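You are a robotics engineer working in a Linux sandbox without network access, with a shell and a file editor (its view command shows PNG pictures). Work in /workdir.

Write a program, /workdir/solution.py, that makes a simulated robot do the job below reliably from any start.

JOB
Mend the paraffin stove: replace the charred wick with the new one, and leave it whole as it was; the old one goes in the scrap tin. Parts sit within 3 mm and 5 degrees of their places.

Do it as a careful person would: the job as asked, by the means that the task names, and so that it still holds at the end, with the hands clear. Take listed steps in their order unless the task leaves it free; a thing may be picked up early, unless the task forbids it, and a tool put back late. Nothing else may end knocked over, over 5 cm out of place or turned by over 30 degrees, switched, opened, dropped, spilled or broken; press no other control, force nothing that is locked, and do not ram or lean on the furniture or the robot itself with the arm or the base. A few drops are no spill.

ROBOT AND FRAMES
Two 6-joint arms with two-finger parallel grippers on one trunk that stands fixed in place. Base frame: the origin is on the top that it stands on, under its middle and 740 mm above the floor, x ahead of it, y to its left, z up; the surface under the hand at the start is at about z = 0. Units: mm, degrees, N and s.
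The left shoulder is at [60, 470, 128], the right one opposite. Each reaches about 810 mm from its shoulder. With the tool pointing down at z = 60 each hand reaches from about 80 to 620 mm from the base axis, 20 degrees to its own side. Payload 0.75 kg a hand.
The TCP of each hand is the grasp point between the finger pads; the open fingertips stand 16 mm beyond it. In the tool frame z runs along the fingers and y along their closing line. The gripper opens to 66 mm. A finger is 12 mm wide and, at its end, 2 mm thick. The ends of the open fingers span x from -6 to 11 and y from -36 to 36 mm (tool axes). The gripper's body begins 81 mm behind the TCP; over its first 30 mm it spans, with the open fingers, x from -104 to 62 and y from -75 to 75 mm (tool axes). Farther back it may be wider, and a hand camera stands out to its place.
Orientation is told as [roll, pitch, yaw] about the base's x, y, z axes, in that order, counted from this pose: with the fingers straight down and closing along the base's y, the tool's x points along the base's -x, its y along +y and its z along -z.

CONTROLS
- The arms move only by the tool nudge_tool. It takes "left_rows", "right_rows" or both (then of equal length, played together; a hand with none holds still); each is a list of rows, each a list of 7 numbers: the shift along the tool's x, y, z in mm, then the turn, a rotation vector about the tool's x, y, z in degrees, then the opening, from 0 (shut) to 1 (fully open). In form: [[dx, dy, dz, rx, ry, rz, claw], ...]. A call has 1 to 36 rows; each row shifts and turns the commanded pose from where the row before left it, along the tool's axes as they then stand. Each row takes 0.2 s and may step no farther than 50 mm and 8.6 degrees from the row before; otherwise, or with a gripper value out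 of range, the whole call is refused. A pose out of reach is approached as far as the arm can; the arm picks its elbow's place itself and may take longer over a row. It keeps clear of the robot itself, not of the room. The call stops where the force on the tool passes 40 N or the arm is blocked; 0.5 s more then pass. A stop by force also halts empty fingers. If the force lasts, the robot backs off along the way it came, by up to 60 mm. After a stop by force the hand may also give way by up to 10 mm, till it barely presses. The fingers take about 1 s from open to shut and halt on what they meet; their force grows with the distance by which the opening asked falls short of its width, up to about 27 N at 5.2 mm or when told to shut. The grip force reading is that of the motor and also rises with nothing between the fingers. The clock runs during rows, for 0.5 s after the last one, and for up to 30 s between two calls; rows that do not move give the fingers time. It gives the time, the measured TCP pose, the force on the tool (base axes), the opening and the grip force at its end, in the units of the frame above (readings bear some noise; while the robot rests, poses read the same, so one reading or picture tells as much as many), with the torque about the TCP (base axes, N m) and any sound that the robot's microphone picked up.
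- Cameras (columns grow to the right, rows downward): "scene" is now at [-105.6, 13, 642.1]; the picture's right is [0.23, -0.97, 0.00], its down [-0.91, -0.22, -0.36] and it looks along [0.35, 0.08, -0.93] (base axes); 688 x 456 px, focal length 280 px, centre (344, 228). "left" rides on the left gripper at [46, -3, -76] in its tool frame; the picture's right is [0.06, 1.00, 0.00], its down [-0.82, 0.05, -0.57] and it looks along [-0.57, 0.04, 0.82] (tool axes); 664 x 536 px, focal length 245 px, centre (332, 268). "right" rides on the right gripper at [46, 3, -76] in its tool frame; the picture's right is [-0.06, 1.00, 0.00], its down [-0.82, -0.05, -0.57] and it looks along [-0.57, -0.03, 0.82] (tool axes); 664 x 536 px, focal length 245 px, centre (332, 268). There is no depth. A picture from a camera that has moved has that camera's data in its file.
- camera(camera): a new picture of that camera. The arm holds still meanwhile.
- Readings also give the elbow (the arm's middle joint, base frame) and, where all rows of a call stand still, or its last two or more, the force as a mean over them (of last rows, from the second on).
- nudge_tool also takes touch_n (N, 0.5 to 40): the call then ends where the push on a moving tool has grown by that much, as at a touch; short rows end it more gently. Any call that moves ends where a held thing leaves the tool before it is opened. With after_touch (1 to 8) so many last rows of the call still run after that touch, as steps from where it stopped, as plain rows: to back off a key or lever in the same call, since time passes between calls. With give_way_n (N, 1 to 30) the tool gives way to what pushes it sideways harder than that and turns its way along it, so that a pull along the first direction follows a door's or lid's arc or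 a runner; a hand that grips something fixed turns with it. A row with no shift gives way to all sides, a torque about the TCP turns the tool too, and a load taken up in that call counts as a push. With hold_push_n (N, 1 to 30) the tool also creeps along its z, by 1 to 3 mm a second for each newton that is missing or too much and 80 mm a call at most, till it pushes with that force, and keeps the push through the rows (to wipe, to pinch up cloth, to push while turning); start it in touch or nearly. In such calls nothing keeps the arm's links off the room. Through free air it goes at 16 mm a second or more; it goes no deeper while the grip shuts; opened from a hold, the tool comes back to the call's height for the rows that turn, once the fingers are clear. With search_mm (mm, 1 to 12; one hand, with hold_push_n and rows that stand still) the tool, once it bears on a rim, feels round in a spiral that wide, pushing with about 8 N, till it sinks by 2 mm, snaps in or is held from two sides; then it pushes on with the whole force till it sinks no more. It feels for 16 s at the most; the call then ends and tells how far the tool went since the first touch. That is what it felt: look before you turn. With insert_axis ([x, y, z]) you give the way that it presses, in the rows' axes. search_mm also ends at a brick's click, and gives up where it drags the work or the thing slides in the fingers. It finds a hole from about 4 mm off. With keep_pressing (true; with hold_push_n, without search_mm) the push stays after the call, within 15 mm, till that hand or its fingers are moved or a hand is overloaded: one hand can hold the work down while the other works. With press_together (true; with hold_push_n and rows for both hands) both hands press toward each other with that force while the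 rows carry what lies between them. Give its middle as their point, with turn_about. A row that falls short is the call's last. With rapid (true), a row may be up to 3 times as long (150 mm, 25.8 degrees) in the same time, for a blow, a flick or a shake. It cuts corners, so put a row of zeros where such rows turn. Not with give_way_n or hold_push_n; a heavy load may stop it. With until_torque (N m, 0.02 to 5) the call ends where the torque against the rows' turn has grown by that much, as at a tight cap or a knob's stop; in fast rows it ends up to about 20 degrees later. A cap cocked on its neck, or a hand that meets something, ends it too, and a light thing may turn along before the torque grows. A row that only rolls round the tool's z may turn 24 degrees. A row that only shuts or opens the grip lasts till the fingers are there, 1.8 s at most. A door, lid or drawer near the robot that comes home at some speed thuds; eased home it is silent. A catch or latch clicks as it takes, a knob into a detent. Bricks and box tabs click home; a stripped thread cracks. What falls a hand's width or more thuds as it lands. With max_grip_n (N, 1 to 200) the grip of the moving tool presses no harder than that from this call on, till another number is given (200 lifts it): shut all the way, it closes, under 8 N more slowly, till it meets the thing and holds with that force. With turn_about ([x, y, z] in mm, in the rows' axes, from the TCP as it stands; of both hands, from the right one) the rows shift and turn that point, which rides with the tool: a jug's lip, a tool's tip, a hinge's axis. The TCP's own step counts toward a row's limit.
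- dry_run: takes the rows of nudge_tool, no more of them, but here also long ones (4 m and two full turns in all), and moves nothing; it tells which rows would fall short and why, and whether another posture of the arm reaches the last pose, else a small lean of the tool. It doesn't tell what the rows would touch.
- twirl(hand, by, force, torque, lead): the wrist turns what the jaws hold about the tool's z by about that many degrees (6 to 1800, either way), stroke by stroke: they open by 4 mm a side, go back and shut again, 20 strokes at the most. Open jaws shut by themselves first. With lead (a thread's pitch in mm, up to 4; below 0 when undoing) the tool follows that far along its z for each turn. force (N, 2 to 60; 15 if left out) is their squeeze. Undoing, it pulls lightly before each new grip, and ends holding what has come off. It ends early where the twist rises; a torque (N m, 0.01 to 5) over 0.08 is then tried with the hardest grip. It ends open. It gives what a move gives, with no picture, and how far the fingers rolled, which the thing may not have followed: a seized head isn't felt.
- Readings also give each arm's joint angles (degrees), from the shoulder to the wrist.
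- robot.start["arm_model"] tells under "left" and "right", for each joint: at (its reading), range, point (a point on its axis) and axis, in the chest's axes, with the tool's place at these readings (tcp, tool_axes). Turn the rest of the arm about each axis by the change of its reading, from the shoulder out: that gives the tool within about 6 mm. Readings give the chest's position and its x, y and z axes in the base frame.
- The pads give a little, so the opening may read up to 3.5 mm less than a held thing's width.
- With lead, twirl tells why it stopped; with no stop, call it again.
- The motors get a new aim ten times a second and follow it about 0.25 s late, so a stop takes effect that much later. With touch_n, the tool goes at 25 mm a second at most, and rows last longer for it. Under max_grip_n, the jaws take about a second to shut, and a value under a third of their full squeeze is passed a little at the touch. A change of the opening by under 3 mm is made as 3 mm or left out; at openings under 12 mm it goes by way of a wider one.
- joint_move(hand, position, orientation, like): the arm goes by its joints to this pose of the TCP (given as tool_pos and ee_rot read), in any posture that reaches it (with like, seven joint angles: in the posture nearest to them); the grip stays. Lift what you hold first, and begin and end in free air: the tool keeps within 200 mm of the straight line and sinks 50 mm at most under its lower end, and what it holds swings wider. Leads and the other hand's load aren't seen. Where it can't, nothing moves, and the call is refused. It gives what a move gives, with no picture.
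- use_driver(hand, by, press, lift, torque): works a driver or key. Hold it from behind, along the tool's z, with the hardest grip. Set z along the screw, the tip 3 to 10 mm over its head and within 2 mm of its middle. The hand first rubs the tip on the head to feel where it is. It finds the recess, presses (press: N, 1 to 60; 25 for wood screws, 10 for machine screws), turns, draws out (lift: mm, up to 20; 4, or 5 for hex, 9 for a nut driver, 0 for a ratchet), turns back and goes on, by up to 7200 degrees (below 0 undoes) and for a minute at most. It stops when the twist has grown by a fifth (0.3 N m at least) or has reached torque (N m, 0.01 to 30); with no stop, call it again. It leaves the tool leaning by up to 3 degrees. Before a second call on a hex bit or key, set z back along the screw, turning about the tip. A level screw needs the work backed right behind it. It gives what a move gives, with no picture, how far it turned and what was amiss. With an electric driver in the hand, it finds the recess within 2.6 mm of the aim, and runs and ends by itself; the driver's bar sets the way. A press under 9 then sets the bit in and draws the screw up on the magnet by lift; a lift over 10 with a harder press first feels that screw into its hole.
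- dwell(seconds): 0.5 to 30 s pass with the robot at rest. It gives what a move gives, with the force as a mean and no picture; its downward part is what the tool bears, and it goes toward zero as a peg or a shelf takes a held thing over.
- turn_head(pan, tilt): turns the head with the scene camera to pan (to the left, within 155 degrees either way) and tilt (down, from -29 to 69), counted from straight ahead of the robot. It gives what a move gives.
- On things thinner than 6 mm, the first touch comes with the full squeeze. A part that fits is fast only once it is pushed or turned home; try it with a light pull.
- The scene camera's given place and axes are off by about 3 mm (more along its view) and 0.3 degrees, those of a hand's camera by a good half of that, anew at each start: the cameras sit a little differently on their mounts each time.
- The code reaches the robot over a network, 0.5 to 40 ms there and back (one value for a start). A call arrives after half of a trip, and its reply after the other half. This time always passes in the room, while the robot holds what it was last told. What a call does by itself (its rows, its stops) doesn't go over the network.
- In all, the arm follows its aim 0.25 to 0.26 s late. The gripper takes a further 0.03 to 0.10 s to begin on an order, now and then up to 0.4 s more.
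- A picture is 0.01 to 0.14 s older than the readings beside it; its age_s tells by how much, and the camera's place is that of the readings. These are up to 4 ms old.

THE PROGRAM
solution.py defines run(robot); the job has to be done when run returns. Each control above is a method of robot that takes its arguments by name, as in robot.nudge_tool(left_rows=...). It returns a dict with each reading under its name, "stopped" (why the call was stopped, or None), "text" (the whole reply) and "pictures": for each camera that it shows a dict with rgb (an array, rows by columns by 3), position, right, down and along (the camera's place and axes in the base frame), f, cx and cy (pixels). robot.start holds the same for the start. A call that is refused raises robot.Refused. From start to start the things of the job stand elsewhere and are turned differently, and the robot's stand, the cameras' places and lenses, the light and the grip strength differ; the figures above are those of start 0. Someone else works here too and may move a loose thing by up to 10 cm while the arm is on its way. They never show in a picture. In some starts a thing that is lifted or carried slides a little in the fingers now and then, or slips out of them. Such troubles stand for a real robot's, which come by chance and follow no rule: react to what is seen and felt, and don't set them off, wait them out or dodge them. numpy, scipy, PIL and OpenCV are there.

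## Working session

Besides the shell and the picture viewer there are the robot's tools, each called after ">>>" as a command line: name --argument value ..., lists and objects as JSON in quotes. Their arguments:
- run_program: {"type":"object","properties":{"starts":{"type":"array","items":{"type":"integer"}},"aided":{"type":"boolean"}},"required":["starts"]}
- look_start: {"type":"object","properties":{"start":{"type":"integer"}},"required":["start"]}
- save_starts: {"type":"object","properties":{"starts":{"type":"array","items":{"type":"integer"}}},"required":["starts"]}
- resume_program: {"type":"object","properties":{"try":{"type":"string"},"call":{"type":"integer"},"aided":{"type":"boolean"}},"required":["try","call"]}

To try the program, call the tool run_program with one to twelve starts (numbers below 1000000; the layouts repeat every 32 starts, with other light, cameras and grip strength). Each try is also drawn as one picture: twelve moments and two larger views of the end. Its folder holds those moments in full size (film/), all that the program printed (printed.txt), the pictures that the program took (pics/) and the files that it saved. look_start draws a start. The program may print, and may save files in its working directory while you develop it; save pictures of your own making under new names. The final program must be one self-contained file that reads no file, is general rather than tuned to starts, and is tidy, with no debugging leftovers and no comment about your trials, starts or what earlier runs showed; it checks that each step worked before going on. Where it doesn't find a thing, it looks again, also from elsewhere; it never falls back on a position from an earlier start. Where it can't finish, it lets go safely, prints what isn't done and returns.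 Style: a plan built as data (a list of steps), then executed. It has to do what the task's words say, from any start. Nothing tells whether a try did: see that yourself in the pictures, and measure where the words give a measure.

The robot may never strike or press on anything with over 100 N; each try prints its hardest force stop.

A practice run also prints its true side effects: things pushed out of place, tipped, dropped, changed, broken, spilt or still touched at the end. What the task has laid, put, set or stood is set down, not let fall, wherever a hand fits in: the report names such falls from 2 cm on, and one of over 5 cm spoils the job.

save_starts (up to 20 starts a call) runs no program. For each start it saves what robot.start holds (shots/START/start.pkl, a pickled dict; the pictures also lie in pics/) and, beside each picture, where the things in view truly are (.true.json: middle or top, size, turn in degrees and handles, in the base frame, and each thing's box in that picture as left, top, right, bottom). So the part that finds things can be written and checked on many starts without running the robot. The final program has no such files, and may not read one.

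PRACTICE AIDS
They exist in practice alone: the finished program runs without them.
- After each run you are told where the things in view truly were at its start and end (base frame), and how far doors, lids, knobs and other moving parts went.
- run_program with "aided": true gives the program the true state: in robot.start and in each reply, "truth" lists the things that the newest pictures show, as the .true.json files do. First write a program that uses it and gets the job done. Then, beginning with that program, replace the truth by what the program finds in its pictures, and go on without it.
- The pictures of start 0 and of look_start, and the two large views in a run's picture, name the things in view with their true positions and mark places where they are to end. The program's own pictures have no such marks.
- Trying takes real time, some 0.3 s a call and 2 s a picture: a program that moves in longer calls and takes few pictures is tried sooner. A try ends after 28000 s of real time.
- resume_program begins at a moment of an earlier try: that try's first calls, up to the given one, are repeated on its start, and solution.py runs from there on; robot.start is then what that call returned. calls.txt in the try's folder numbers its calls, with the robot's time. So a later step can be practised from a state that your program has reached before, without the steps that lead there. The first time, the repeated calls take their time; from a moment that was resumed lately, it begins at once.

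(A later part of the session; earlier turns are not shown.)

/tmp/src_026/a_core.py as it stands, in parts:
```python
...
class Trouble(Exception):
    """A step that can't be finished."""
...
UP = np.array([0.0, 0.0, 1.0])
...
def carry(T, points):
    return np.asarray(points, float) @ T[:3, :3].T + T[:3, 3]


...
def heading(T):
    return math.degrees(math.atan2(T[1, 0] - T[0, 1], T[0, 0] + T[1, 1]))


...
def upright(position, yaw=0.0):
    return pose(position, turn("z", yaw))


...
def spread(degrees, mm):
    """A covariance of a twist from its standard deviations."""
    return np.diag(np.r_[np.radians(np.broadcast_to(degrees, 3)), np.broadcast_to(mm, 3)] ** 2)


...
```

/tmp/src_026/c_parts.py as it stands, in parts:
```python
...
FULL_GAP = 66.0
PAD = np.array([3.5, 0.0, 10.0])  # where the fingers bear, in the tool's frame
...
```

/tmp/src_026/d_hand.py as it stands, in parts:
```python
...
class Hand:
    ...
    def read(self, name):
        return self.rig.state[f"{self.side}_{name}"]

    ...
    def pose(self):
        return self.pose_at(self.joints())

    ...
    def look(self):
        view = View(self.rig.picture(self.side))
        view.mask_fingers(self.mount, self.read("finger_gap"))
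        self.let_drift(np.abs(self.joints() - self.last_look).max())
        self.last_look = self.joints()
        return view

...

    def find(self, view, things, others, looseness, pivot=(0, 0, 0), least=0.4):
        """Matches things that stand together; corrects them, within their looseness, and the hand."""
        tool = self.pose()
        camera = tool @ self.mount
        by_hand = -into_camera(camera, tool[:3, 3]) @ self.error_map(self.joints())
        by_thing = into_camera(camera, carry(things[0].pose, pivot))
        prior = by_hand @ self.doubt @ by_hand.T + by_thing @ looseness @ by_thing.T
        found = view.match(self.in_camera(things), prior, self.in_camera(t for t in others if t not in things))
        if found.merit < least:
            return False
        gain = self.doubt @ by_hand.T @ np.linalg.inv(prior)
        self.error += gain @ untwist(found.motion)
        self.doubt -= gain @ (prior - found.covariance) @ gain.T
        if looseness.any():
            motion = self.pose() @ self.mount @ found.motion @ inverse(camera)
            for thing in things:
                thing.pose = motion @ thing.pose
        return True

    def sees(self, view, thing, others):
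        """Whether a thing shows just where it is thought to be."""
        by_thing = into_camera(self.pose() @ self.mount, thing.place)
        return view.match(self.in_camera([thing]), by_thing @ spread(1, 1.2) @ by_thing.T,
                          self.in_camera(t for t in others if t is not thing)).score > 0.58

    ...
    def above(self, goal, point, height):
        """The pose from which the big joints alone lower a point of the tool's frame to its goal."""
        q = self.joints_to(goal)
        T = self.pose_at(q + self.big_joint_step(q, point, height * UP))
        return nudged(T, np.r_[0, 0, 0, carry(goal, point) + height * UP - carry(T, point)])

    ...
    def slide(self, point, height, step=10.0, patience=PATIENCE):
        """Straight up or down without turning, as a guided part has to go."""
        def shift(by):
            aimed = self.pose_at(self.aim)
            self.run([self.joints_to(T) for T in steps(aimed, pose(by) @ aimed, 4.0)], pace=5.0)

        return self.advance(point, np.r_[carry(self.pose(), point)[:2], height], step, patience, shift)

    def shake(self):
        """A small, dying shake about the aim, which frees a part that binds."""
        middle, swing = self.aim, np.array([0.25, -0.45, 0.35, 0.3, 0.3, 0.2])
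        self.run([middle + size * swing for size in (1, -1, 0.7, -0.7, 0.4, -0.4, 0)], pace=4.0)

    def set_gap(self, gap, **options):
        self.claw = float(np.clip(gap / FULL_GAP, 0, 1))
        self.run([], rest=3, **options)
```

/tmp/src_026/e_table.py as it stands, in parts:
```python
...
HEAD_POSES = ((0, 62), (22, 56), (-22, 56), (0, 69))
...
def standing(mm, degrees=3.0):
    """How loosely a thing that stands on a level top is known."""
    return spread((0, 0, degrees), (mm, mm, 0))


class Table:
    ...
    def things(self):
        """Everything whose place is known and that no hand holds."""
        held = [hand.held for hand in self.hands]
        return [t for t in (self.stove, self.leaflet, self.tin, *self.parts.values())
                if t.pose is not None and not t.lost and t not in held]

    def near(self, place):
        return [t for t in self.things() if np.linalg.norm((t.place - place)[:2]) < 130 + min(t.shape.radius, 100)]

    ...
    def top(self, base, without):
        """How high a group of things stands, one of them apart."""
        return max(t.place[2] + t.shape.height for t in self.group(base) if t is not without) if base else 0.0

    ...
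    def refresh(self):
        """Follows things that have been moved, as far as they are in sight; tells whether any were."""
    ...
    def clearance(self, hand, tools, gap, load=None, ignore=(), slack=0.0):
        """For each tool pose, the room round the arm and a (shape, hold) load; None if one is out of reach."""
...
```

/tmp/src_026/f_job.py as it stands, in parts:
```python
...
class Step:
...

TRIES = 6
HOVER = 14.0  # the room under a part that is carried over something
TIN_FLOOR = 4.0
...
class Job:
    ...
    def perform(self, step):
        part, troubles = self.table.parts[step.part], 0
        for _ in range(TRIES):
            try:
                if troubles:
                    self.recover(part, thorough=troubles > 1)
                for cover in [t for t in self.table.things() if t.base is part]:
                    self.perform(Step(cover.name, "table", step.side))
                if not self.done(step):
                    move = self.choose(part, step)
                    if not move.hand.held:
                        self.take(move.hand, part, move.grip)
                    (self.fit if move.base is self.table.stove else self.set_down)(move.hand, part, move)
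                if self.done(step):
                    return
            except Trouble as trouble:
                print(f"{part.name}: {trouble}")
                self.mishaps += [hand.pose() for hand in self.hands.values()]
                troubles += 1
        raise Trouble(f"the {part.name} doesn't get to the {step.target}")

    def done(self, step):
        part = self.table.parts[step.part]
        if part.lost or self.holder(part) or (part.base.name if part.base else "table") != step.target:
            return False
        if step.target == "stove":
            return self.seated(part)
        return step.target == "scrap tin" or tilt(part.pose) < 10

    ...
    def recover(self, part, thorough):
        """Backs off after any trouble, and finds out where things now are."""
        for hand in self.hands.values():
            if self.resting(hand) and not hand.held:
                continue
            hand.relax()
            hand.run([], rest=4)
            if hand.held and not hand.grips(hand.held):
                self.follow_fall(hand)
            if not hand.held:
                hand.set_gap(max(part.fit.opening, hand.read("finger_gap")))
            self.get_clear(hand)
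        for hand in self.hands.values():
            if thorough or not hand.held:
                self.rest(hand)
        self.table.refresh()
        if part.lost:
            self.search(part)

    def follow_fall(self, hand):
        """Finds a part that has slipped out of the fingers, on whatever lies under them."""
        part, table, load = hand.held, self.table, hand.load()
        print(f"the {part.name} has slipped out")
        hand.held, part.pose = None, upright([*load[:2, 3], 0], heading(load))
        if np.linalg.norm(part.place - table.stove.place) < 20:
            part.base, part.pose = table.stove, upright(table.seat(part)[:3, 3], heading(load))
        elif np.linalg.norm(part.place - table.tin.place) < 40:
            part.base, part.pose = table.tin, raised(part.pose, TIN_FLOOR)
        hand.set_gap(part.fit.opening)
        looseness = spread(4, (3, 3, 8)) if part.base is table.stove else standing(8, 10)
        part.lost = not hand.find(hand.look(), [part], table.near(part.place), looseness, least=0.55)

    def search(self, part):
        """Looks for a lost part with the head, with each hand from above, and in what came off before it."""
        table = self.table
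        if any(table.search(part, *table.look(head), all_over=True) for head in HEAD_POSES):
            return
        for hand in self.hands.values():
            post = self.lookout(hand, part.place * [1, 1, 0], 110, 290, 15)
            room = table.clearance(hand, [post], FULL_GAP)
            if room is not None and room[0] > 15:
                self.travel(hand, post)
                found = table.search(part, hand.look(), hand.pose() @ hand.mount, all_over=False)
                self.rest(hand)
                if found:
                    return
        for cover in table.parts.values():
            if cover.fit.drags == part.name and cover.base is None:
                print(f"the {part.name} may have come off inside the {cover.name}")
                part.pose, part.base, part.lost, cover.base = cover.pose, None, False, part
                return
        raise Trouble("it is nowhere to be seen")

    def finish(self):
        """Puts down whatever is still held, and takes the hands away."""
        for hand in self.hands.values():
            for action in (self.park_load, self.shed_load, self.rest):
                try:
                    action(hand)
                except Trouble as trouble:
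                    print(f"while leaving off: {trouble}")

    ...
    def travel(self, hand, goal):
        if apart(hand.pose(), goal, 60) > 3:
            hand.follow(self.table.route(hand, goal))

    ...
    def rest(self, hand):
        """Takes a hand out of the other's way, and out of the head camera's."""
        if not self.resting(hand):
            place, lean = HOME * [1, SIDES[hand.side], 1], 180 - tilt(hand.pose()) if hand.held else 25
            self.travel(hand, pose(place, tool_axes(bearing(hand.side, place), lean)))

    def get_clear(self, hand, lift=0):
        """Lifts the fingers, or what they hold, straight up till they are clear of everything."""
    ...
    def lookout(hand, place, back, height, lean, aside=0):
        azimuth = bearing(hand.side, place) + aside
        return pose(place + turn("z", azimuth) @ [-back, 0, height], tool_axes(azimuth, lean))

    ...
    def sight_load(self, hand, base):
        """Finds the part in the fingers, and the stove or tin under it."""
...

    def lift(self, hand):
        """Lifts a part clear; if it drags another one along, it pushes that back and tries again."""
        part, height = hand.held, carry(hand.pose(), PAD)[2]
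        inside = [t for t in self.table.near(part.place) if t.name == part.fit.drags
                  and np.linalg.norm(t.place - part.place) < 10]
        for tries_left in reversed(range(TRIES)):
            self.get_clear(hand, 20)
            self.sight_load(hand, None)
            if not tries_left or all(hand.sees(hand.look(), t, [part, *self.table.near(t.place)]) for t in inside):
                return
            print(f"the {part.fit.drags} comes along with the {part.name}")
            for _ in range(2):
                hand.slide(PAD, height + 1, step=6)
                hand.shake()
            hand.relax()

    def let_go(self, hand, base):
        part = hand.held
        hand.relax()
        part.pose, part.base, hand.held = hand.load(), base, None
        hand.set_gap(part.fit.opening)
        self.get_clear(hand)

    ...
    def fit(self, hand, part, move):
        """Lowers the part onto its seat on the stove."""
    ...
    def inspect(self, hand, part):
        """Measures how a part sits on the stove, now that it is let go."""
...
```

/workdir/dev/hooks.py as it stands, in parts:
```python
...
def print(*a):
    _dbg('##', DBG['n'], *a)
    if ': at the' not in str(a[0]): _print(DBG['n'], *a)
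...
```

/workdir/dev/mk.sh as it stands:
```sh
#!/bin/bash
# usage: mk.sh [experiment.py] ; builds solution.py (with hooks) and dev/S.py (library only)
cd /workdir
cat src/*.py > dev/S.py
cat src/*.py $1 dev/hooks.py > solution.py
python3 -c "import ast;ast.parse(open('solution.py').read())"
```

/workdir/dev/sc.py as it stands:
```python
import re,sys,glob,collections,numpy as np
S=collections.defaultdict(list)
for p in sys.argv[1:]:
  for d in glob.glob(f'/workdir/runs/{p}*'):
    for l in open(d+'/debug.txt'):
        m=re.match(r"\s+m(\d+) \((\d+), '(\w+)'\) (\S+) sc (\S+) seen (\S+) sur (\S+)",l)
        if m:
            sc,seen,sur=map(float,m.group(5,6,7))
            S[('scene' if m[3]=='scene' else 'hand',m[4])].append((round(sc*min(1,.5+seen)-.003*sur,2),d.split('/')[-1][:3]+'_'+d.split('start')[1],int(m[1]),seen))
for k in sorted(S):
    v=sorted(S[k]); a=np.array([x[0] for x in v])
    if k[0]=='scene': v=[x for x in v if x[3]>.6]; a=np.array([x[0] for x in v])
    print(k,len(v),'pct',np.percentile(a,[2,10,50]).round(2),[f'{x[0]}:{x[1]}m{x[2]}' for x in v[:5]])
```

```bash
cd /workdir && python3 dev/sc.py 020 025 | cut -c1-230; grep -h "^##" runs/020*/debug.txt runs/025*/debug.txt runs/019*/debug.txt | grep -v ": at the" | sed 's/^## [0-9]* //' | sort | uniq -c | sort -rn; cat dev/R.py; df -h /workdir | tail -1
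```

```text
('hand', 'CHA') 173 pct [0.14 0.31 0.78] ['0.08:025_25m128', '0.08:025_25m132', '0.11:025_25m136', '0.13:025_25m130', '0.15:025_25m134']
('hand', 'CHA+COL') 6 pct [0.77 0.78 0.79] ['0.77:020_11m121', '0.78:020_11m119', '0.79:020_11m117', '0.79:025_25m126', '0.81:025_25m122']
('hand', 'COL') 436 pct [0.67 0.72 0.78] ['0.12:025_23m123', '0.22:025_28m83', '0.62:025_26m156', '0.64:025_24m134', '0.65:025_19m133']
('hand', 'DRU') 650 pct [0.68 0.73 0.82] ['0.63:025_19m226', '0.63:025_27m259', '0.64:025_27m265', '0.66:025_19m229', '0.66:025_19m232']
('hand', 'INN') 423 pct [0.74 0.78 0.84] ['0.36:025_24m65', '0.36:025_25m65', '0.72:025_23m75', '0.72:025_23m151', '0.72:025_23m152']
('hand', 'OUT') 514 pct [0.7  0.74 0.82] ['0.15:020_18m163', '0.24:020_17m50', '0.68:020_16m161', '0.68:025_23m173', '0.68:025_26m194']
('hand', 'SPR') 392 pct [0.77 0.79 0.85] ['0.26:025_25m248', '0.75:020_15m44', '0.75:020_15m175', '0.75:025_26m206', '0.76:020_14m197']
('hand', 'SUP') 397 pct [0.77 0.79 0.83] ['0.12:025_28m225', '0.68:025_26m261', '0.72:025_27m274', '0.75:025_26m263', '0.75:025_26m265']
('hand', 'TAN') 135 pct [0.68 0.74 0.79] ['0.62:020_11m158', '0.64:025_26m135', '0.65:020_14m116', '0.7:020_18m120', '0.7:025_26m127']
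('hand', 'TAN+CHA') 68 pct [0.62 0.67 0.73] ['0.59:025_25m104', '0.61:020_11m99', '0.64:025_19m98', '0.64:025_20m98', '0.64:025_29m98']
('hand', 'TAN+CHA+COL') 72 pct [0.52 0.59 0.74] ['0.51:025_27m80', '0.51:025_28m80', '0.53:020_11m80', '0.54:020_11m78', '0.57:020_12m91']
('hand', 'TAN+CHA+COL+INN') 72 pct [0.66 0.69 0.77] ['0.66:020_14m64', '0.66:020_16m64', '0.67:025_27m64', '0.67:025_28m64', '0.68:020_16m60']
('hand', 'TAN+CHA+COL+INN+OUT') 72 pct [0.62 0.73 0.78] ['0.6:020_11m49', '0.62:020_11m45', '0.62:020_11m47', '0.72:020_12m60', '0.72:020_7m58']
('hand', 'TAN+CHA+COL+INN+OUT+SPR') 72 pct [0.68 0.74 0.78] ['0.65:020_11m35', '0.68:020_11m31', '0.69:020_11m33', '0.72:020_12m46', '0.74:020_7m31']
('hand', 'TAN+CHA+COL+INN+OUT+SPR+DRU') 75 pct [0.73 0.77 0.84] ['0.71:025_24m22', '0.72:025_26m22', '0.75:020_7m22', '0.75:025_20m22', '0.75:025_31m22']
('hand', 'TAN+CHA+COL+INN+OUT+SPR+DRU+SUP') 168 pct [0.6  0.64 0.75] ['0.59:025_26m2', '0.59:025_26m4', '0.59:025_27m4', '0.59:025_31m2', '0.61:025_24m4']
('hand', 'TAN+WIC') 144 pct [0.63 0.65 0.74] ['0.61:025_25m184', '0.61:025_26m145', '0.61:025_26m149', '0.63:025_26m147', '0.63:025_27m138']
('hand', 'TAN+WIC+COL') 155 pct [0.7  0.73 0.77] ['0.7:025_25m202', '0.7:025_26m167', '0.7:025_26m175', '0.7:025_27m165', '0.71:025_29m142']
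('hand', 'TAN+WIC+COL+INN') 228 pct [0.47 0.54 0.66] ['0.44:020_7m189', '0.44:025_19m182', '0.45:025_19m180', '0.45:025_22m186', '0.46:020_7m191']
('hand', 'TAN+WIC+COL+INN+OUT') 144 pct [0.55 0.58 0.66] ['0.52:025_23m205', '0.53:025_25m258', '0.54:025_27m227', '0.55:025_26m218', '0.56:025_25m255']
('hand', 'TAN+WIC+COL+INN+OUT+SPR') 224 pct [0.43 0.51 0.72] ['0.39:025_27m266', '0.41:025_24m215', '0.41:025_31m209', '0.43:020_15m213', '0.43:025_26m251']
('hand', 'TAN+WIC+COL+INN+OUT+SPR+DRU') 132 pct [0.52 0.54 0.63] ['0.49:020_7m265', '0.51:025_31m226', '0.52:025_19m244', '0.52:025_24m228', '0.53:025_24m226']
('hand', 'TIN') 24 pct [0.46 0.48 0.5 ] ['0.46:020_10m101', '0.46:025_29m101', '0.48:020_14m101', '0.48:020_16m101', '0.48:020_7m114']
('hand', 'WIC') 280 pct [0.68 0.73 0.82] ['0.1:020_8m103', '0.66:025_24m106', '0.67:025_24m107', '0.67:025_26m134', '0.68:020_12m114']
('scene', 'CHA') 8 pct [0.29 0.31 0.38] ['0.29:020_11m112', '0.32:020_11m111', '0.34:020_11m113', '0.34:020_11m114', '0.41:025_25m116']
('scene', 'COL') 5 pct [0.22 0.24 0.64] ['0.21:025_23m132', '0.28:025_28m93', '0.64:020_8m107', '0.7:025_25m110', '0.71:020_11m105']
('scene', 'DRU') 106 pct [0.66 0.68 0.75] ['0.65:020_18m168', '0.65:020_18m201', '0.66:020_18m57', '0.66:020_18m73', '0.66:020_18m93']
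('scene', 'INN') 28 pct [0.57 0.61 0.7 ] ['0.55:020_15m88', '0.59:020_18m90', '0.6:020_14m88', '0.62:020_16m88', '0.62:025_28m88']
('scene', 'LEA') 154 pct [0.74 0.75 0.81] ['0.69:020_16m26', '0.73:020_13m68', '0.73:020_13m87', '0.74:020_13m39', '0.74:020_13m53']
('scene', 'OUT') 44 pct [0.42 0.62 0.66] ['0.17:020_18m170', '0.46:025_26m71', '0.56:025_21m71', '0.61:020_7m102', '0.62:020_13m91']
('scene', 'SPR') 73 pct [0.7  0.74 0.86] ['0.66:020_15m56', '0.7:020_10m72', '0.71:025_22m56', '0.71:025_22m90', '0.72:025_24m91']
('scene', 'SUP') 113 pct [0.67 0.7  0.75] ['0.23:025_28m229', '0.66:025_25m148', '0.67:020_7m29', '0.67:025_29m74', '0.68:025_29m92']
('scene', 'TAN') 5 pct [0.77 0.77 0.79] ['0.77:025_25m106', '0.78:020_8m104', '0.79:025_25m139', '0.8:020_11m101', '0.81:020_11m125']
('scene', 'TAN+CHA') 24 pct [0.67 0.72 0.75] ['0.66:025_25m94', '0.69:020_11m89', '0.72:020_7m97', '0.72:025_29m84', '0.73:025_20m84']
('scene', 'TAN+COL+CHA') 52 pct [0.73 0.73 0.76] ['0.72:020_7m80', '0.73:020_11m52', '0.73:020_11m67', '0.73:020_17m76', '0.73:020_17m85']
('scene', 'TAN+COL+WIC') 1 pct [0.78 0.78 0.78] ['0.78:020_18m164']
('scene', 'TAN+DRU+OUT') 26 pct [0.66 0.7  0.76] ['0.65:020_12m24', '0.66:020_7m13', '0.7:025_26m13', '0.7:025_28m226', '0.71:025_28m13']
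('scene', 'TAN+OUT+COL') 52 pct [0.71 0.72 0.76] ['0.7:020_7m25', '0.71:020_7m38', '0.71:020_7m44', '0.71:020_7m51', '0.71:025_29m25']
('scene', 'TAN+WIC') 1 pct [0.73 0.73 0.73] ['0.73:025_23m124']
('scene', 'TIN') 143 pct [0.6  0.64 0.68] ['0.6:020_15m27', '0.6:020_15m40', '0.6:020_15m69', '0.6:020_15m86', '0.61:020_15m15']
('scene', 'TIN+CHA') 6 pct [0.57 0.57 0.62] ['0.57:020_18m166', '0.57:020_18m199', '0.62:020_8m106', '0.63:025_23m126', '0.67:025_28m228']
('scene', 'WIC') 151 pct [0.61 0.67 0.74] ['0.29:020_8m113', '0.6:020_7m16', '0.6:020_7m54', '0.61:020_7m41', '0.61:020_7m68']
     18 the charred wick comes along with the collar
      3 the charred wick may have come off inside the collar
      3 charred wick: it isn't in its place
      2 the outer flame tube has been moved
      2 the drum has slipped out
      2 inner flame tube: its spot has to be chosen anew
      2 collar: it doesn't come to rest where it should
      1 the pan support has been moved
      1 the flame spreader has slipped out
      1 the flame spreader has been moved
      1 the collar has slipped out
      1 the collar has been moved
      1 pan support: it isn't in its place
      1 outer flame tube: it isn't in its place
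      1 new wick: it isn't in its place
      1 flame spreader: the right hand was stopped: stopped in row 3 (right hand): the held thing left the tool; the commanded pose is now the measured one
      1 flame spreader: the right hand doesn't see the flame spreader
      1 flame spreader: its spot has to be chosen anew
      1 drum: the left hand was stopped: stopped in row 7 (left hand): the held thing left the tool; the commanded pose is now the measured one
      1 drum: the left hand was stopped: stopped in row 3 (left hand): the held thing left the tool; the commanded pose is now the measured one
      1 collar: the right hand was stopped: stopped in row 17 (right hand): the held thing left the tool; the commanded pose is now the measured one
      1 collar: the right hand doesn't see the collar
      1 collar: it isn't in its place
      1    !! call 73 stopped: stopped in row 3 (left hand): the held thing left the tool; the commanded pose is now the measured one
      1    !! call 585 stopped: stopped in row 7 (left hand): the held thing left the tool; the commanded pose is now the measured one
      1    !! call 557 stopped: stopped in row 3 (right hand): the held thing left the tool; the commanded pose is now the measured one
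      1    !! call 235 stopped: stopped in row 17 (right hand): the held thing left the tool; the commanded pose is now the measured one
      1    !! call 235 heard: thud
"""dev tools on the current API: logs, overlays, bundle adjustment"""
import sys,glob,json,pickle,cv2,numpy as np
sys.path.insert(0,'/workdir/dev')
import S as lib
from S import *
import scipy.sparse as sp
np.set_printoptions(precision=2,suppress=True,linewidth=200)
def rundir(n): return glob.glob(f'/workdir/runs/{n}*')[0]
def loadpic(b):
    j=json.load(open(b+'.json')); j['rgb']=cv2.imread(b+'.png')[:,:,::-1].copy(); return j
def loadlog(n):
    d=rundir(n); log=pickle.load(open(d+'/log.pkl','rb'))
    fs=sorted(glob.glob(d+'/pics/*.png')); sums=[]
    for f in fs: sums.append(float(cv2.GaussianBlur(cv2.imread(f).astype(np.float32),(0,0),.8).sum(dtype=np.float64)))
    sums=np.array(sums)
    for e in log: e['file']=fs[int(np.argmin(abs(sums-e['sum'])))][:-4]
    return log
def view(e):
    p=loadpic(e['file']); v=View(p); v.rgb=p['rgb']; v.name=e['file'].split('/')[-1]
    v.free=np.unpackbits(e['free'])[:v.free.size].reshape(v.free.shape).astype(bool); return v
def items(e,key='items',moved=True):
    return [(getattr(lib,n),(e['X'] if moved else np.eye(4))@T) for n,T in e[key] if n and hasattr(lib,n)]
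def overlay(v,its,others=(),k=2,box=None,gamma=.7,pad=25,rot=True,its2=None,label=None):
    P,uv,nn=v.marks(its,others,3.)
    if box is None:
        box=(int(max(0,uv[:,0].min()-pad)),int(max(0,uv[:,1].min()-pad)),int(min(v.free.shape[1],uv[:,0].max()+pad)),int(min(v.free.shape[0],uv[:,1].max()+pad))) if len(uv) else (0,0,*v.free.shape[::-1])
    x0,y0,x1,y1=box
    im=(255*(v.rgb[y0:y1,x0:x1,::-1]/255.)**gamma).astype(np.uint8); im=cv2.resize(im,None,fx=k,fy=k,interpolation=cv2.INTER_CUBIC)
    for pts,c in ((v.marks(its2,others,3.)[1] if its2 else [],(255,255,0)),(uv,(0,0,255))):
        for u in pts:
            x,y=((u-[x0,y0]+.5)*k-.5).round().astype(int)
            if 0<=y<im.shape[0] and 0<=x<im.shape[1]: im[y:y+(k>2)+1,x:x+(k>2)+1]=c
    if rot and 'scene' not in v.name: im=cv2.rotate(im,cv2.ROTATE_180)
    cv2.putText(im,label or v.name,(3,14),0,.5,(0,255,255),1); return im
def tile(ims,cols,out='/workdir/pics/a.png'):
    rows=[]
    for i in range(0,len(ims),cols):
        H=max(x.shape[0] for x in ims[i:i+cols]); rows.append(np.hstack([cv2.copyMakeBorder(x,0,H-x.shape[0],0,2,0) for x in ims[i:i+cols]]))
    W=max(r.shape[1] for r in rows); cv2.imwrite(out,np.vstack([cv2.copyMakeBorder(r,0,2,0,W-r.shape[1],0) for r in rows]))
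def tagged(v,its,others):
    out=[]
    for m,(s,T) in enumerate(its):
        eye=inverse(T)[:3,3]; rows=s.round_outline(eye,3/v.focal); p,t=s.outline(eye,3/v.focal)
        tag=np.full((len(p),5),-1.); tag[:,0]=m; tag[:len(rows),1:]=rows[:,:4]; out.append((carry(T,p),t@T[:3,:3].T,tag))
    P,Tn,tag=(np.vstack(c) for c in zip(*out)); keep=v.shows(P)
    for s,T in [*its,*others]: keep[keep]=~s.hides(carry(inverse(T),P[keep]),inverse(T)[:3,3])
    P,Tn,tag=P[keep],Tn[keep],tag[keep]; uv=v.project(P); al=v.project(P+1e-3*Tn)-uv; al/=np.maximum(np.linalg.norm(al,axis=1),1e-12)[:,None]
    return P,uv,np.c_[-al[:,1],al[:,0]],tag
def ba(obs,sig,reaches=(5,4,3,3,2,2,2,2),ties=()):
    """obs: dicts(view, items, cov, others). sig: {shape: Kx2}. ties: (shape,i,shape,j,axis)"""
    off={};n=6*len(obs); v0={}
    for s in sig: s.corners=s.corners.copy(); off[s]=n; n+=s.corners.size; v0[s]=s.corners.copy()
    for o in obs: o.setdefault('X',np.eye(4))
    for rc in reaches:
        data=[];tg=[]
        for k,o in enumerate(obs):
            its=cur(o); v=o['view']; P,uv,nn,tags=tagged(v,its,o.get('others',()))
            if len(P)<5: continue
            d,w=v.edges(uv,nn,rc); Jp=v.leverage(P,nn); g=Jp[:,3:]
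            J=np.zeros((len(P),n)); J[:,6*k:6*k+6]=Jp; r=np.arange(len(P))
            for m,(s,T) in enumerate(its):
                if s not in off: continue
                sel=(tags[:,0]==m)&(tags[:,1]>=0); t=tags[sel]; gb=g[sel]@T[:3,:3]
                gr=gb[:,0]*np.cos(t[:,4])+gb[:,1]*np.sin(t[:,4]); gz=gb[:,2]
                for col,ww in ((1,1-t[:,3]),(2,t[:,3])):
                    i=off[s]+2*t[:,col].astype(int); np.add.at(J,(r[sel],i),gr*ww); np.add.at(J,(r[sel],i+1),gz*ww)
            data.append((sp.csr_matrix(J),d,w)); tg+=[(id(its[int(a)][0]),int(b),int(c)) for a,b,c in tags[:,:3]]
        J=sp.vstack([x[0] for x in data]); d=np.concatenate([x[1] for x in data]); w0=np.concatenate([x[2] for x in data])
        W=np.zeros((n,n)); x0=np.zeros(n)
        for k,o in enumerate(obs): W[6*k:6*k+6,6*k:6*k+6]=np.linalg.inv(o['cov']+spread(.005,.005)); x0[6*k:6*k+6]=untwist(o['X'])
        for s in sig:
            i=np.arange(s.corners.size)+off[s]; W[i,i]=1/np.ravel(sig[s])**2; x0[i]=(s.corners-v0[s]).ravel()
        for s,i,s2,j,ax in ties:
            e=np.zeros(n); e[off[s]+2*i+ax]=1; e[off[s2]+2*j+ax]=-1; W+=1e4*np.outer(e,e)
        x=np.zeros(n)
        for _ in range(6):
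            w=w0/(1+((d-J@x)/(.3*rc))**2)**2/max(.8,.3*rc)**2
            H=(J.T@sp.diags(w)@J).toarray()+W; x=np.linalg.solve(H,J.T@(w*d)-W@x0)
        for k,o in enumerate(obs): o['X']=twist(x[6*k:6*k+6])@o['X']
        for s in sig: s.corners+=x[off[s]:off[s]+s.corners.size].reshape(-1,2)
    sd=np.sqrt(np.diag(np.linalg.inv(H))); sc=w0*np.exp(-.5*((d-J@x)/.7)**2); print('score',sc.mean()); tg=np.array(tg)
    for s in sig:
        e=sd[off[s]:off[s]+s.corners.size].reshape(-1,2); mine=tg[:,0]==id(s)
        def q(i,j):
            m=mine&(tg[:,1]==i)&(tg[:,2]==j); return f'{sc[m].mean():.2f}/{m.sum()}' if m.any() else '-'
        print('  '.join(f'({a:.2f}~{c:.1f},{b:.2f}~{d_:.1f},{k:.0f})[{q(i,i)} {q(i,i+1)}]' for i,((a,b),(c,d_),k) in enumerate(zip(s.corners,e,s.kinds))))
def cur(o): return [(s,o['X']@T) for s,T in o['items']]
def sigma(s,v=2.): return np.where(s.kinds[:,None]>=0,v,.01)*np.ones((1,2))
/dev/vda        252G  5.1G   77G   7% /
```

```bash
cd /workdir && python3 - <<'E'
import re
def sub(path, old, new):
    s=open(path).read(); assert s.count(old)==1,(path,old,s.count(old)); open(path,'w').write(s.replace(old,new))
J='src/f_job.py'
sub(J,'''                    self.recover(part, thorough=troubles > 1)
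                for cover in [t for t in self.table.things() if t.base is part]:
                    self.perform(Step(cover.name, "table", step.side))
                if not self.done(step):
''','''                    self.recover(part, thorough=troubles > 1)
                self.table.refresh()
                if part.lost:
                    self.search(part)
                if not self.done(step):
''')
sub(J,'''        """Backs off after any trouble, and finds out where things now are."""''','''        """Backs off after any trouble."""''')
sub(J,'''                self.rest(hand)
        self.table.refresh()
        if part.lost:
            self.search(part)

''','''                self.rest(hand)

''')
s=open(J).read()
a=s.index('    def follow_fall'); b=s.index('    def finish')
s=s[:a]+'''    def follow_fall(self, hand):
        """Finds a part that has slipped out of the fingers, on whatever lies under them."""
        part, load = hand.held, hand.load()
        print(f"the {part.name} has slipped out")
        hand.held, part.lost = None, True
        hand.set_gap(part.fit.opening)
        view = hand.look()
        for part.base, foot, looseness in self.landings(part, load[:3, 3] * [1, 1, 0]):
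            part.pose = upright(foot, heading(load))
            if hand.find(view, [part], self.table.near(foot), looseness, least=0.55):
                part.lost = False
                return

    def landings(self, part, below):
        """Where a part that falls toward a point of the table may stop: on what, its foot, and how loosely."""
        stove, tin = self.table.stove, self.table.tin
        if np.linalg.norm(below - stove.place) < 25:
            for height in (part.fit.seat, part.fit.mouth, self.table.top(stove, part)):
                yield stove, stove.place + height * UP, spread(5, (3, 3, 8))
        if np.linalg.norm(below - tin.place) < 40:
            yield tin, below + TIN_FLOOR * UP, standing(8, 10)
        yield None, below, standing(8, 10)

    def search(self, part):
        """Looks for a lost part with the head, and then with each hand from above."""
        table = self.table
        if any(table.search(part, *table.look(head), all_over=True) for head in HEAD_POSES):
            return
        for hand in self.hands.values():
            post = self.lookout(hand, part.place * [1, 1, 0], 110, 290, 15)
            room = table.clearance(hand, [post], FULL_GAP)
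            if room is not None and room[0] > 15:
                self.travel(hand, post)
                found = table.search(part, hand.look(), hand.pose() @ hand.mount, all_over=False)
                self.rest(hand)
                if found:
                    return
        raise Trouble("it is nowhere to be seen")

'''+s[b:]
a=s.index('    def lift'); b=s.index('    def let_go')
s=s[:a]+'''    def lift(self, hand):
        """Lifts a part clear; if it drags another one along, both go back onto the stove."""
        part, height = hand.held, carry(hand.pose(), PAD)[2]
        inside = [t for t in self.table.near(part.place) if t.name == part.fit.drags
                  and np.linalg.norm(t.place - part.place) < 10]
        self.get_clear(hand, 20)
        self.sight_load(hand, None)
        self.get_clear(hand)
        if not all(hand.sees(hand.look(), t, [part, *self.table.near(t.place)]) for t in inside):
            for _ in range(2):
                hand.slide(PAD, height + 1, step=6)
                hand.shake()
            self.let_go(hand, self.table.stove)
            self.inspect(hand, part)
            raise Trouble(f"the {part.fit.drags} comes along with it")

'''+s[b:]
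s=s.replace('TRIES = 6','TRIES = 10')
open(J,'w').write(s)
sub('src/d_hand.py','pivot=(0, 0, 0), least=0.4):','pivot=(0, 0, 0), least=0.33):')
E
grep -n "def inspect" -A12 src/f_job.py
```

```text
462:    def inspect(self, hand, part):
463-        """Measures how a part sits on the stove, now that it is let go."""
464-        view, seat = hand.look(), upright(self.table.seat(part)[:3, 3], heading(part.pose))
465-        rest = [t for t in self.table.group(part) if t is not part]
466-        part.pose = seat
467-        hand.find(view, rest, [part], EXACT)
468-        if not hand.find(view, [part], rest, spread(2, 2)):
469-            raise Trouble("it isn't seen on its seat")
470-        if self.seated(part):
471-            part.pose = upright([*(seat[:2, 3] + part.place[:2]) / 2, seat[2, 3]], heading(part.pose))
472-
473-
474-def run(robot):
```

```bash
cd /workdir && python3 - <<'E'
J='src/f_job.py'
s=open(J).read()
a=s.index('    def follow_fall'); b=s.index('    def finish')
s=s[:a]+'''    def follow_fall(self, hand):
        """Notes that a part has slipped out of the fingers, and looks for it under them."""
        part = hand.held
        print(f"the {part.name} has slipped out")
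        part.pose, part.lost, hand.held = hand.load(), True, None
        hand.set_gap(part.fit.opening)
        self.find_fallen(hand, part, hand.look())

    def find_fallen(self, hand, part, view):
        """Looks for a lost part on whatever lies under the place where it last was."""
        stove, tin, last = self.table.stove, self.table.tin, part.pose
        below = last[:3, 3] * [1, 1, 0]
        landings = [(None, below, standing(8, 10))]
        if np.linalg.norm(below - tin.place) < 40:
            landings = [(tin, below + TIN_FLOOR * UP, standing(8, 10))]
        if np.linalg.norm(below - stove.place) < 25:
            landings = [(stove, stove.place + height * UP, spread(5, (3, 3, 8)))
                        for height in (part.fit.seat, part.fit.mouth, self.table.top(stove, part))]
        for base, foot, looseness in landings:
            part.pose = upright(foot, heading(last))
            if hand.find(view, [part], self.table.near(foot), looseness, least=0.55):
                part.base, part.lost = base, False
                return True
        part.pose = upright(landings[0][1], heading(last))
        return False

    def search(self, part):
        """Looks for a lost part with the head, and then with each hand from above."""
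        table = self.table
        if any(table.search(part, *table.look(head), all_over=True) for head in HEAD_POSES):
            return
        for hand in self.hands.values():
            post = self.lookout(hand, part.place * [1, 1, 0], 110, 290, 15)
            room = table.clearance(hand, [post], FULL_GAP)
            if room is not None and room[0] > 15:
                self.travel(hand, post)
                view = hand.look()
                found = (self.find_fallen(hand, part, view)
                         or table.search(part, view, hand.pose() @ hand.mount, all_over=False))
                self.rest(hand)
                if found:
                    return
        raise Trouble("it is nowhere to be seen")

'''+s[b:]
open(J,'w').write(s)
E
sed -n '/def search/,/return not part.lost/p' src/e_table.py
```

```text
    def search(self, part, view, camera, all_over):
        """Looks for a lost part where it was, round about there, and then all over the table."""
        part.lost = self.showing(view, camera, [part]) < 0.55
        for middle, reach in [(part.place, MOVED_BY), (WORK_MIDDLE, WORK_REACH)][:1 + all_over]:
            foot = self.sweep(view, camera, [part], middle, reach, least=0.55) if part.lost else None
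            if foot is not None:
                part.pose, part.base, part.lost = foot, None, False
        return not part.lost
```

```bash
cd /workdir && python3 - <<'E'
J='src/f_job.py'
s=open(J).read()
old=s[s.index('        for base, foot, looseness in landings:'):s.index('    def search')]
new='''        for base, foot, looseness in landings:
            part.base, part.pose = base, upright(foot, heading(last))
            if hand.find(view, [part], self.table.near(foot), looseness, least=0.55):
                part.lost = False
                return True
        part.base, part.pose = landings[0][0], upright(landings[0][1], heading(last))
        return False

'''
open(J,'w').write(s.replace(old,new))
E
bash dev/mk.sh dev/x0.py
```

```text
(no output)
```

>>> run_program --starts '[57,43,100,133,166,199]'

```text
start 57: the program ran to its end; ended at 968 s after 754 calls; force stops 0; side effects: none; picture: runs/027_start57/film.png
truly, at the start (base frame, mm): new wick middle [95.0, 240.0, 26.0], turned -51.0 degrees; flame spreader middle [170.0, 0.0, 204.0], turned -90.0 degrees; stove drum middle [170.0, 0.0, 158.0], turned -90.0 degrees; pan support middle [170.0, 0.0, 249.0], turned -90.0 degrees; stove scrap top [87.0, -268.0, 4.0], turned -96.0 degrees; leaflet middle [387.0, 354.0, 133.0], turned -84.0 degrees; scrap tin middle [87.0, -268.0, 15.0], turned -96.0 degrees
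truly, at the end (base frame, mm): flame spreader middle [171.0, -1.0, 204.0], turned -90.0 degrees; stove drum middle [170.0, 0.0, 158.0], turned -88.0 degrees; pan support middle [171.0, -1.0, 249.0], turned -90.0 degrees; charred wick middle [88.0, -268.0, 30.0], turned -138.0 degrees; stove scrap top [87.0, -267.0, 4.0], turned -96.0 degrees; leaflet middle [387.0, 354.0, 133.0], turned -84.0 degrees; scrap tin middle [87.0, -267.0, 15.0], turned -96.0 degrees

start 43: the program ran to its end; ended at 870 s after 673 calls; force stops 0; side effects: none; picture: runs/027_start43/film.png
truly, at the start (base frame, mm): new wick middle [117.0, 145.0, 26.0], turned 74.0 degrees; flame spreader middle [170.0, 0.0, 204.0], turned -90.0 degrees; stove drum middle [170.0, 0.0, 158.0], turned -90.0 degrees; pan support middle [170.0, 0.0, 249.0], turned -90.0 degrees; stove scrap top [102.0, -240.0, 4.0], turned -109.0 degrees; leaflet middle [468.0, 336.0, 133.0], turned -76.0 degrees; scrap tin middle [102.0, -240.0, 15.0], turned -109.0 degrees
truly, at the end (base frame, mm): flame spreader middle [170.0, 0.0, 204.0], turned -90.0 degrees; stove drum middle [169.0, 0.0, 158.0], turned -88.0 degrees; pan support middle [169.0, 0.0, 249.0], turned -90.0 degrees; charred wick middle [101.0, -237.0, 30.0], turned -50.0 degrees; leaflet middle [468.0, 336.0, 133.0], turned -76.0 degrees; scrap tin middle [103.0, -238.0, 15.0], turned -109.0 degrees
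178 the outer flame tube has been moved
293 the collar has been moved

start 100: the program ran to its end; ended at 860 s after 643 calls; force stops 0; side effects: none; picture: runs/027_start100/film.png
truly, at the start (base frame, mm): new wick middle [163.0, 335.0, 26.0], turned -128.0 degrees; flame spreader middle [170.0, 100.0, 204.0], turned -90.0 degrees; stove drum middle [170.0, 100.0, 158.0], turned -90.0 degrees; pan support middle [170.0, 100.0, 249.0], turned -90.0 degrees; stove scrap top [161.0, -265.0, 4.0], turned -73.0 degrees; leaflet middle [451.0, 387.0, 133.0], turned -72.0 degrees; scrap tin middle [161.0, -265.0, 15.0], turned -73.0 degrees; paraffin stove middle [170.0, 91.0, 58.0], turned -90.0 degrees
truly, at the end (base frame, mm): flame spreader middle [171.0, 100.0, 204.0], turned -89.0 degrees; stove drum middle [169.0, 99.0, 158.0], turned -88.0 degrees; pan support middle [169.0, 99.0, 249.0], turned -89.0 degrees; charred wick middle [163.0, -264.0, 30.0], turned -60.0 degrees; stove scrap top [162.0, -263.0, 4.0], turned -74.0 degrees; leaflet middle [451.0, 387.0, 133.0], turned -72.0 degrees; scrap tin middle [162.0, -263.0, 15.0], turned -74.0 degrees

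start 133: the program ran to its end; ended at 853 s after 639 calls; force stops 0; side effects: none; picture: runs/027_start133/film.png
truly, at the start (base frame, mm): new wick middle [99.0, 265.0, 26.0], turned -70.0 degrees; flame spreader middle [170.0, 100.0, 204.0], turned -90.0 degrees; stove drum middle [170.0, 100.0, 158.0], turned -90.0 degrees; pan support middle [170.0, 100.0, 249.0], turned -90.0 degrees; stove scrap top [21.0, -281.0, 4.0], turned -79.0 degrees; leaflet middle [464.0, 300.0, 133.0], turned -100.0 degrees; paraffin stove middle [170.0, 91.0, 58.0], turned -90.0 degrees
truly, at the end (base frame, mm): flame spreader middle [171.0, 100.0, 204.0], turned -91.0 degrees; stove drum middle [171.0, 100.0, 158.0], turned -92.0 degrees; pan support middle [172.0, 100.0, 249.0], turned -90.0 degrees; charred wick middle [21.0, -280.0, 30.0], turned -123.0 degrees; stove scrap top [21.0, -281.0, 4.0], turned -79.0 degrees; leaflet middle [464.0, 300.0, 133.0], turned -100.0 degrees; scrap tin middle [21.0, -281.0, 15.0], turned -79.0 degrees

start 166: the program ran to its end; ended at 928 s after 693 calls; force stops 0; side effects: none; picture: runs/027_start166/film.png
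truly, at the start (base frame, mm): new wick middle [109.0, 280.0, 26.0], turned 131.0 degrees; flame spreader middle [170.0, 100.0, 204.0], turned -90.0 degrees; stove drum middle [170.0, 100.0, 158.0], turned -90.0 degrees; pan support middle [170.0, 100.0, 249.0], turned -90.0 degrees; stove scrap top [37.0, -252.0, 4.0], turned -120.0 degrees; leaflet middle [409.0, 424.0, 133.0], turned -95.0 degrees; paraffin stove middle [170.0, 91.0, 58.0], turned -90.0 degrees
truly, at the end (base frame, mm): flame spreader middle [171.0, 98.0, 204.0], turned -89.0 degrees; stove drum middle [171.0, 96.0, 158.0], turned -89.0 degrees; pan support middle [170.0, 98.0, 249.0], turned -90.0 degrees; charred wick middle [37.0, -250.0, 30.0], turned -119.0 degrees; leaflet middle [409.0, 424.0, 133.0], turned -95.0 degrees; scrap tin middle [37.0, -252.0, 15.0], turned -120.0 degrees

start 199: the program ran to its end; ended at 1068 s after 801 calls; force stops 0; side effects: none; picture: runs/027_start199/film.png
truly, at the start (base frame, mm): new wick middle [200.0, 203.0, 26.0], turned 82.0 degrees; flame spreader middle [170.0, 0.0, 204.0], turned -90.0 degrees; stove drum middle [170.0, 0.0, 158.0], turned -90.0 degrees; pan support middle [170.0, 0.0, 249.0], turned -90.0 degrees; stove scrap top [83.0, -262.0, 4.0], turned -52.0 degrees; leaflet middle [455.0, 323.0, 133.0], turned -74.0 degrees; scrap tin middle [83.0, -262.0, 15.0], turned -52.0 degrees
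truly, at the end (base frame, mm): flame spreader middle [169.0, 0.0, 204.0], turned -90.0 degrees; stove drum middle [171.0, 0.0, 158.0], turned -87.0 degrees; pan support middle [171.0, 1.0, 249.0], turned -91.0 degrees; charred wick middle [82.0, -260.0, 30.0], turned -155.0 degrees; leaflet middle [455.0, 323.0, 133.0], turned -74.0 degrees; scrap tin middle [84.0, -262.0, 15.0], turned -52.0 degrees
46 pan support: it doesn't come to rest where it should
204 the outer flame tube has been moved
276 collar: the charred wick comes along with it
322 collar: the charred wick comes along with it
```

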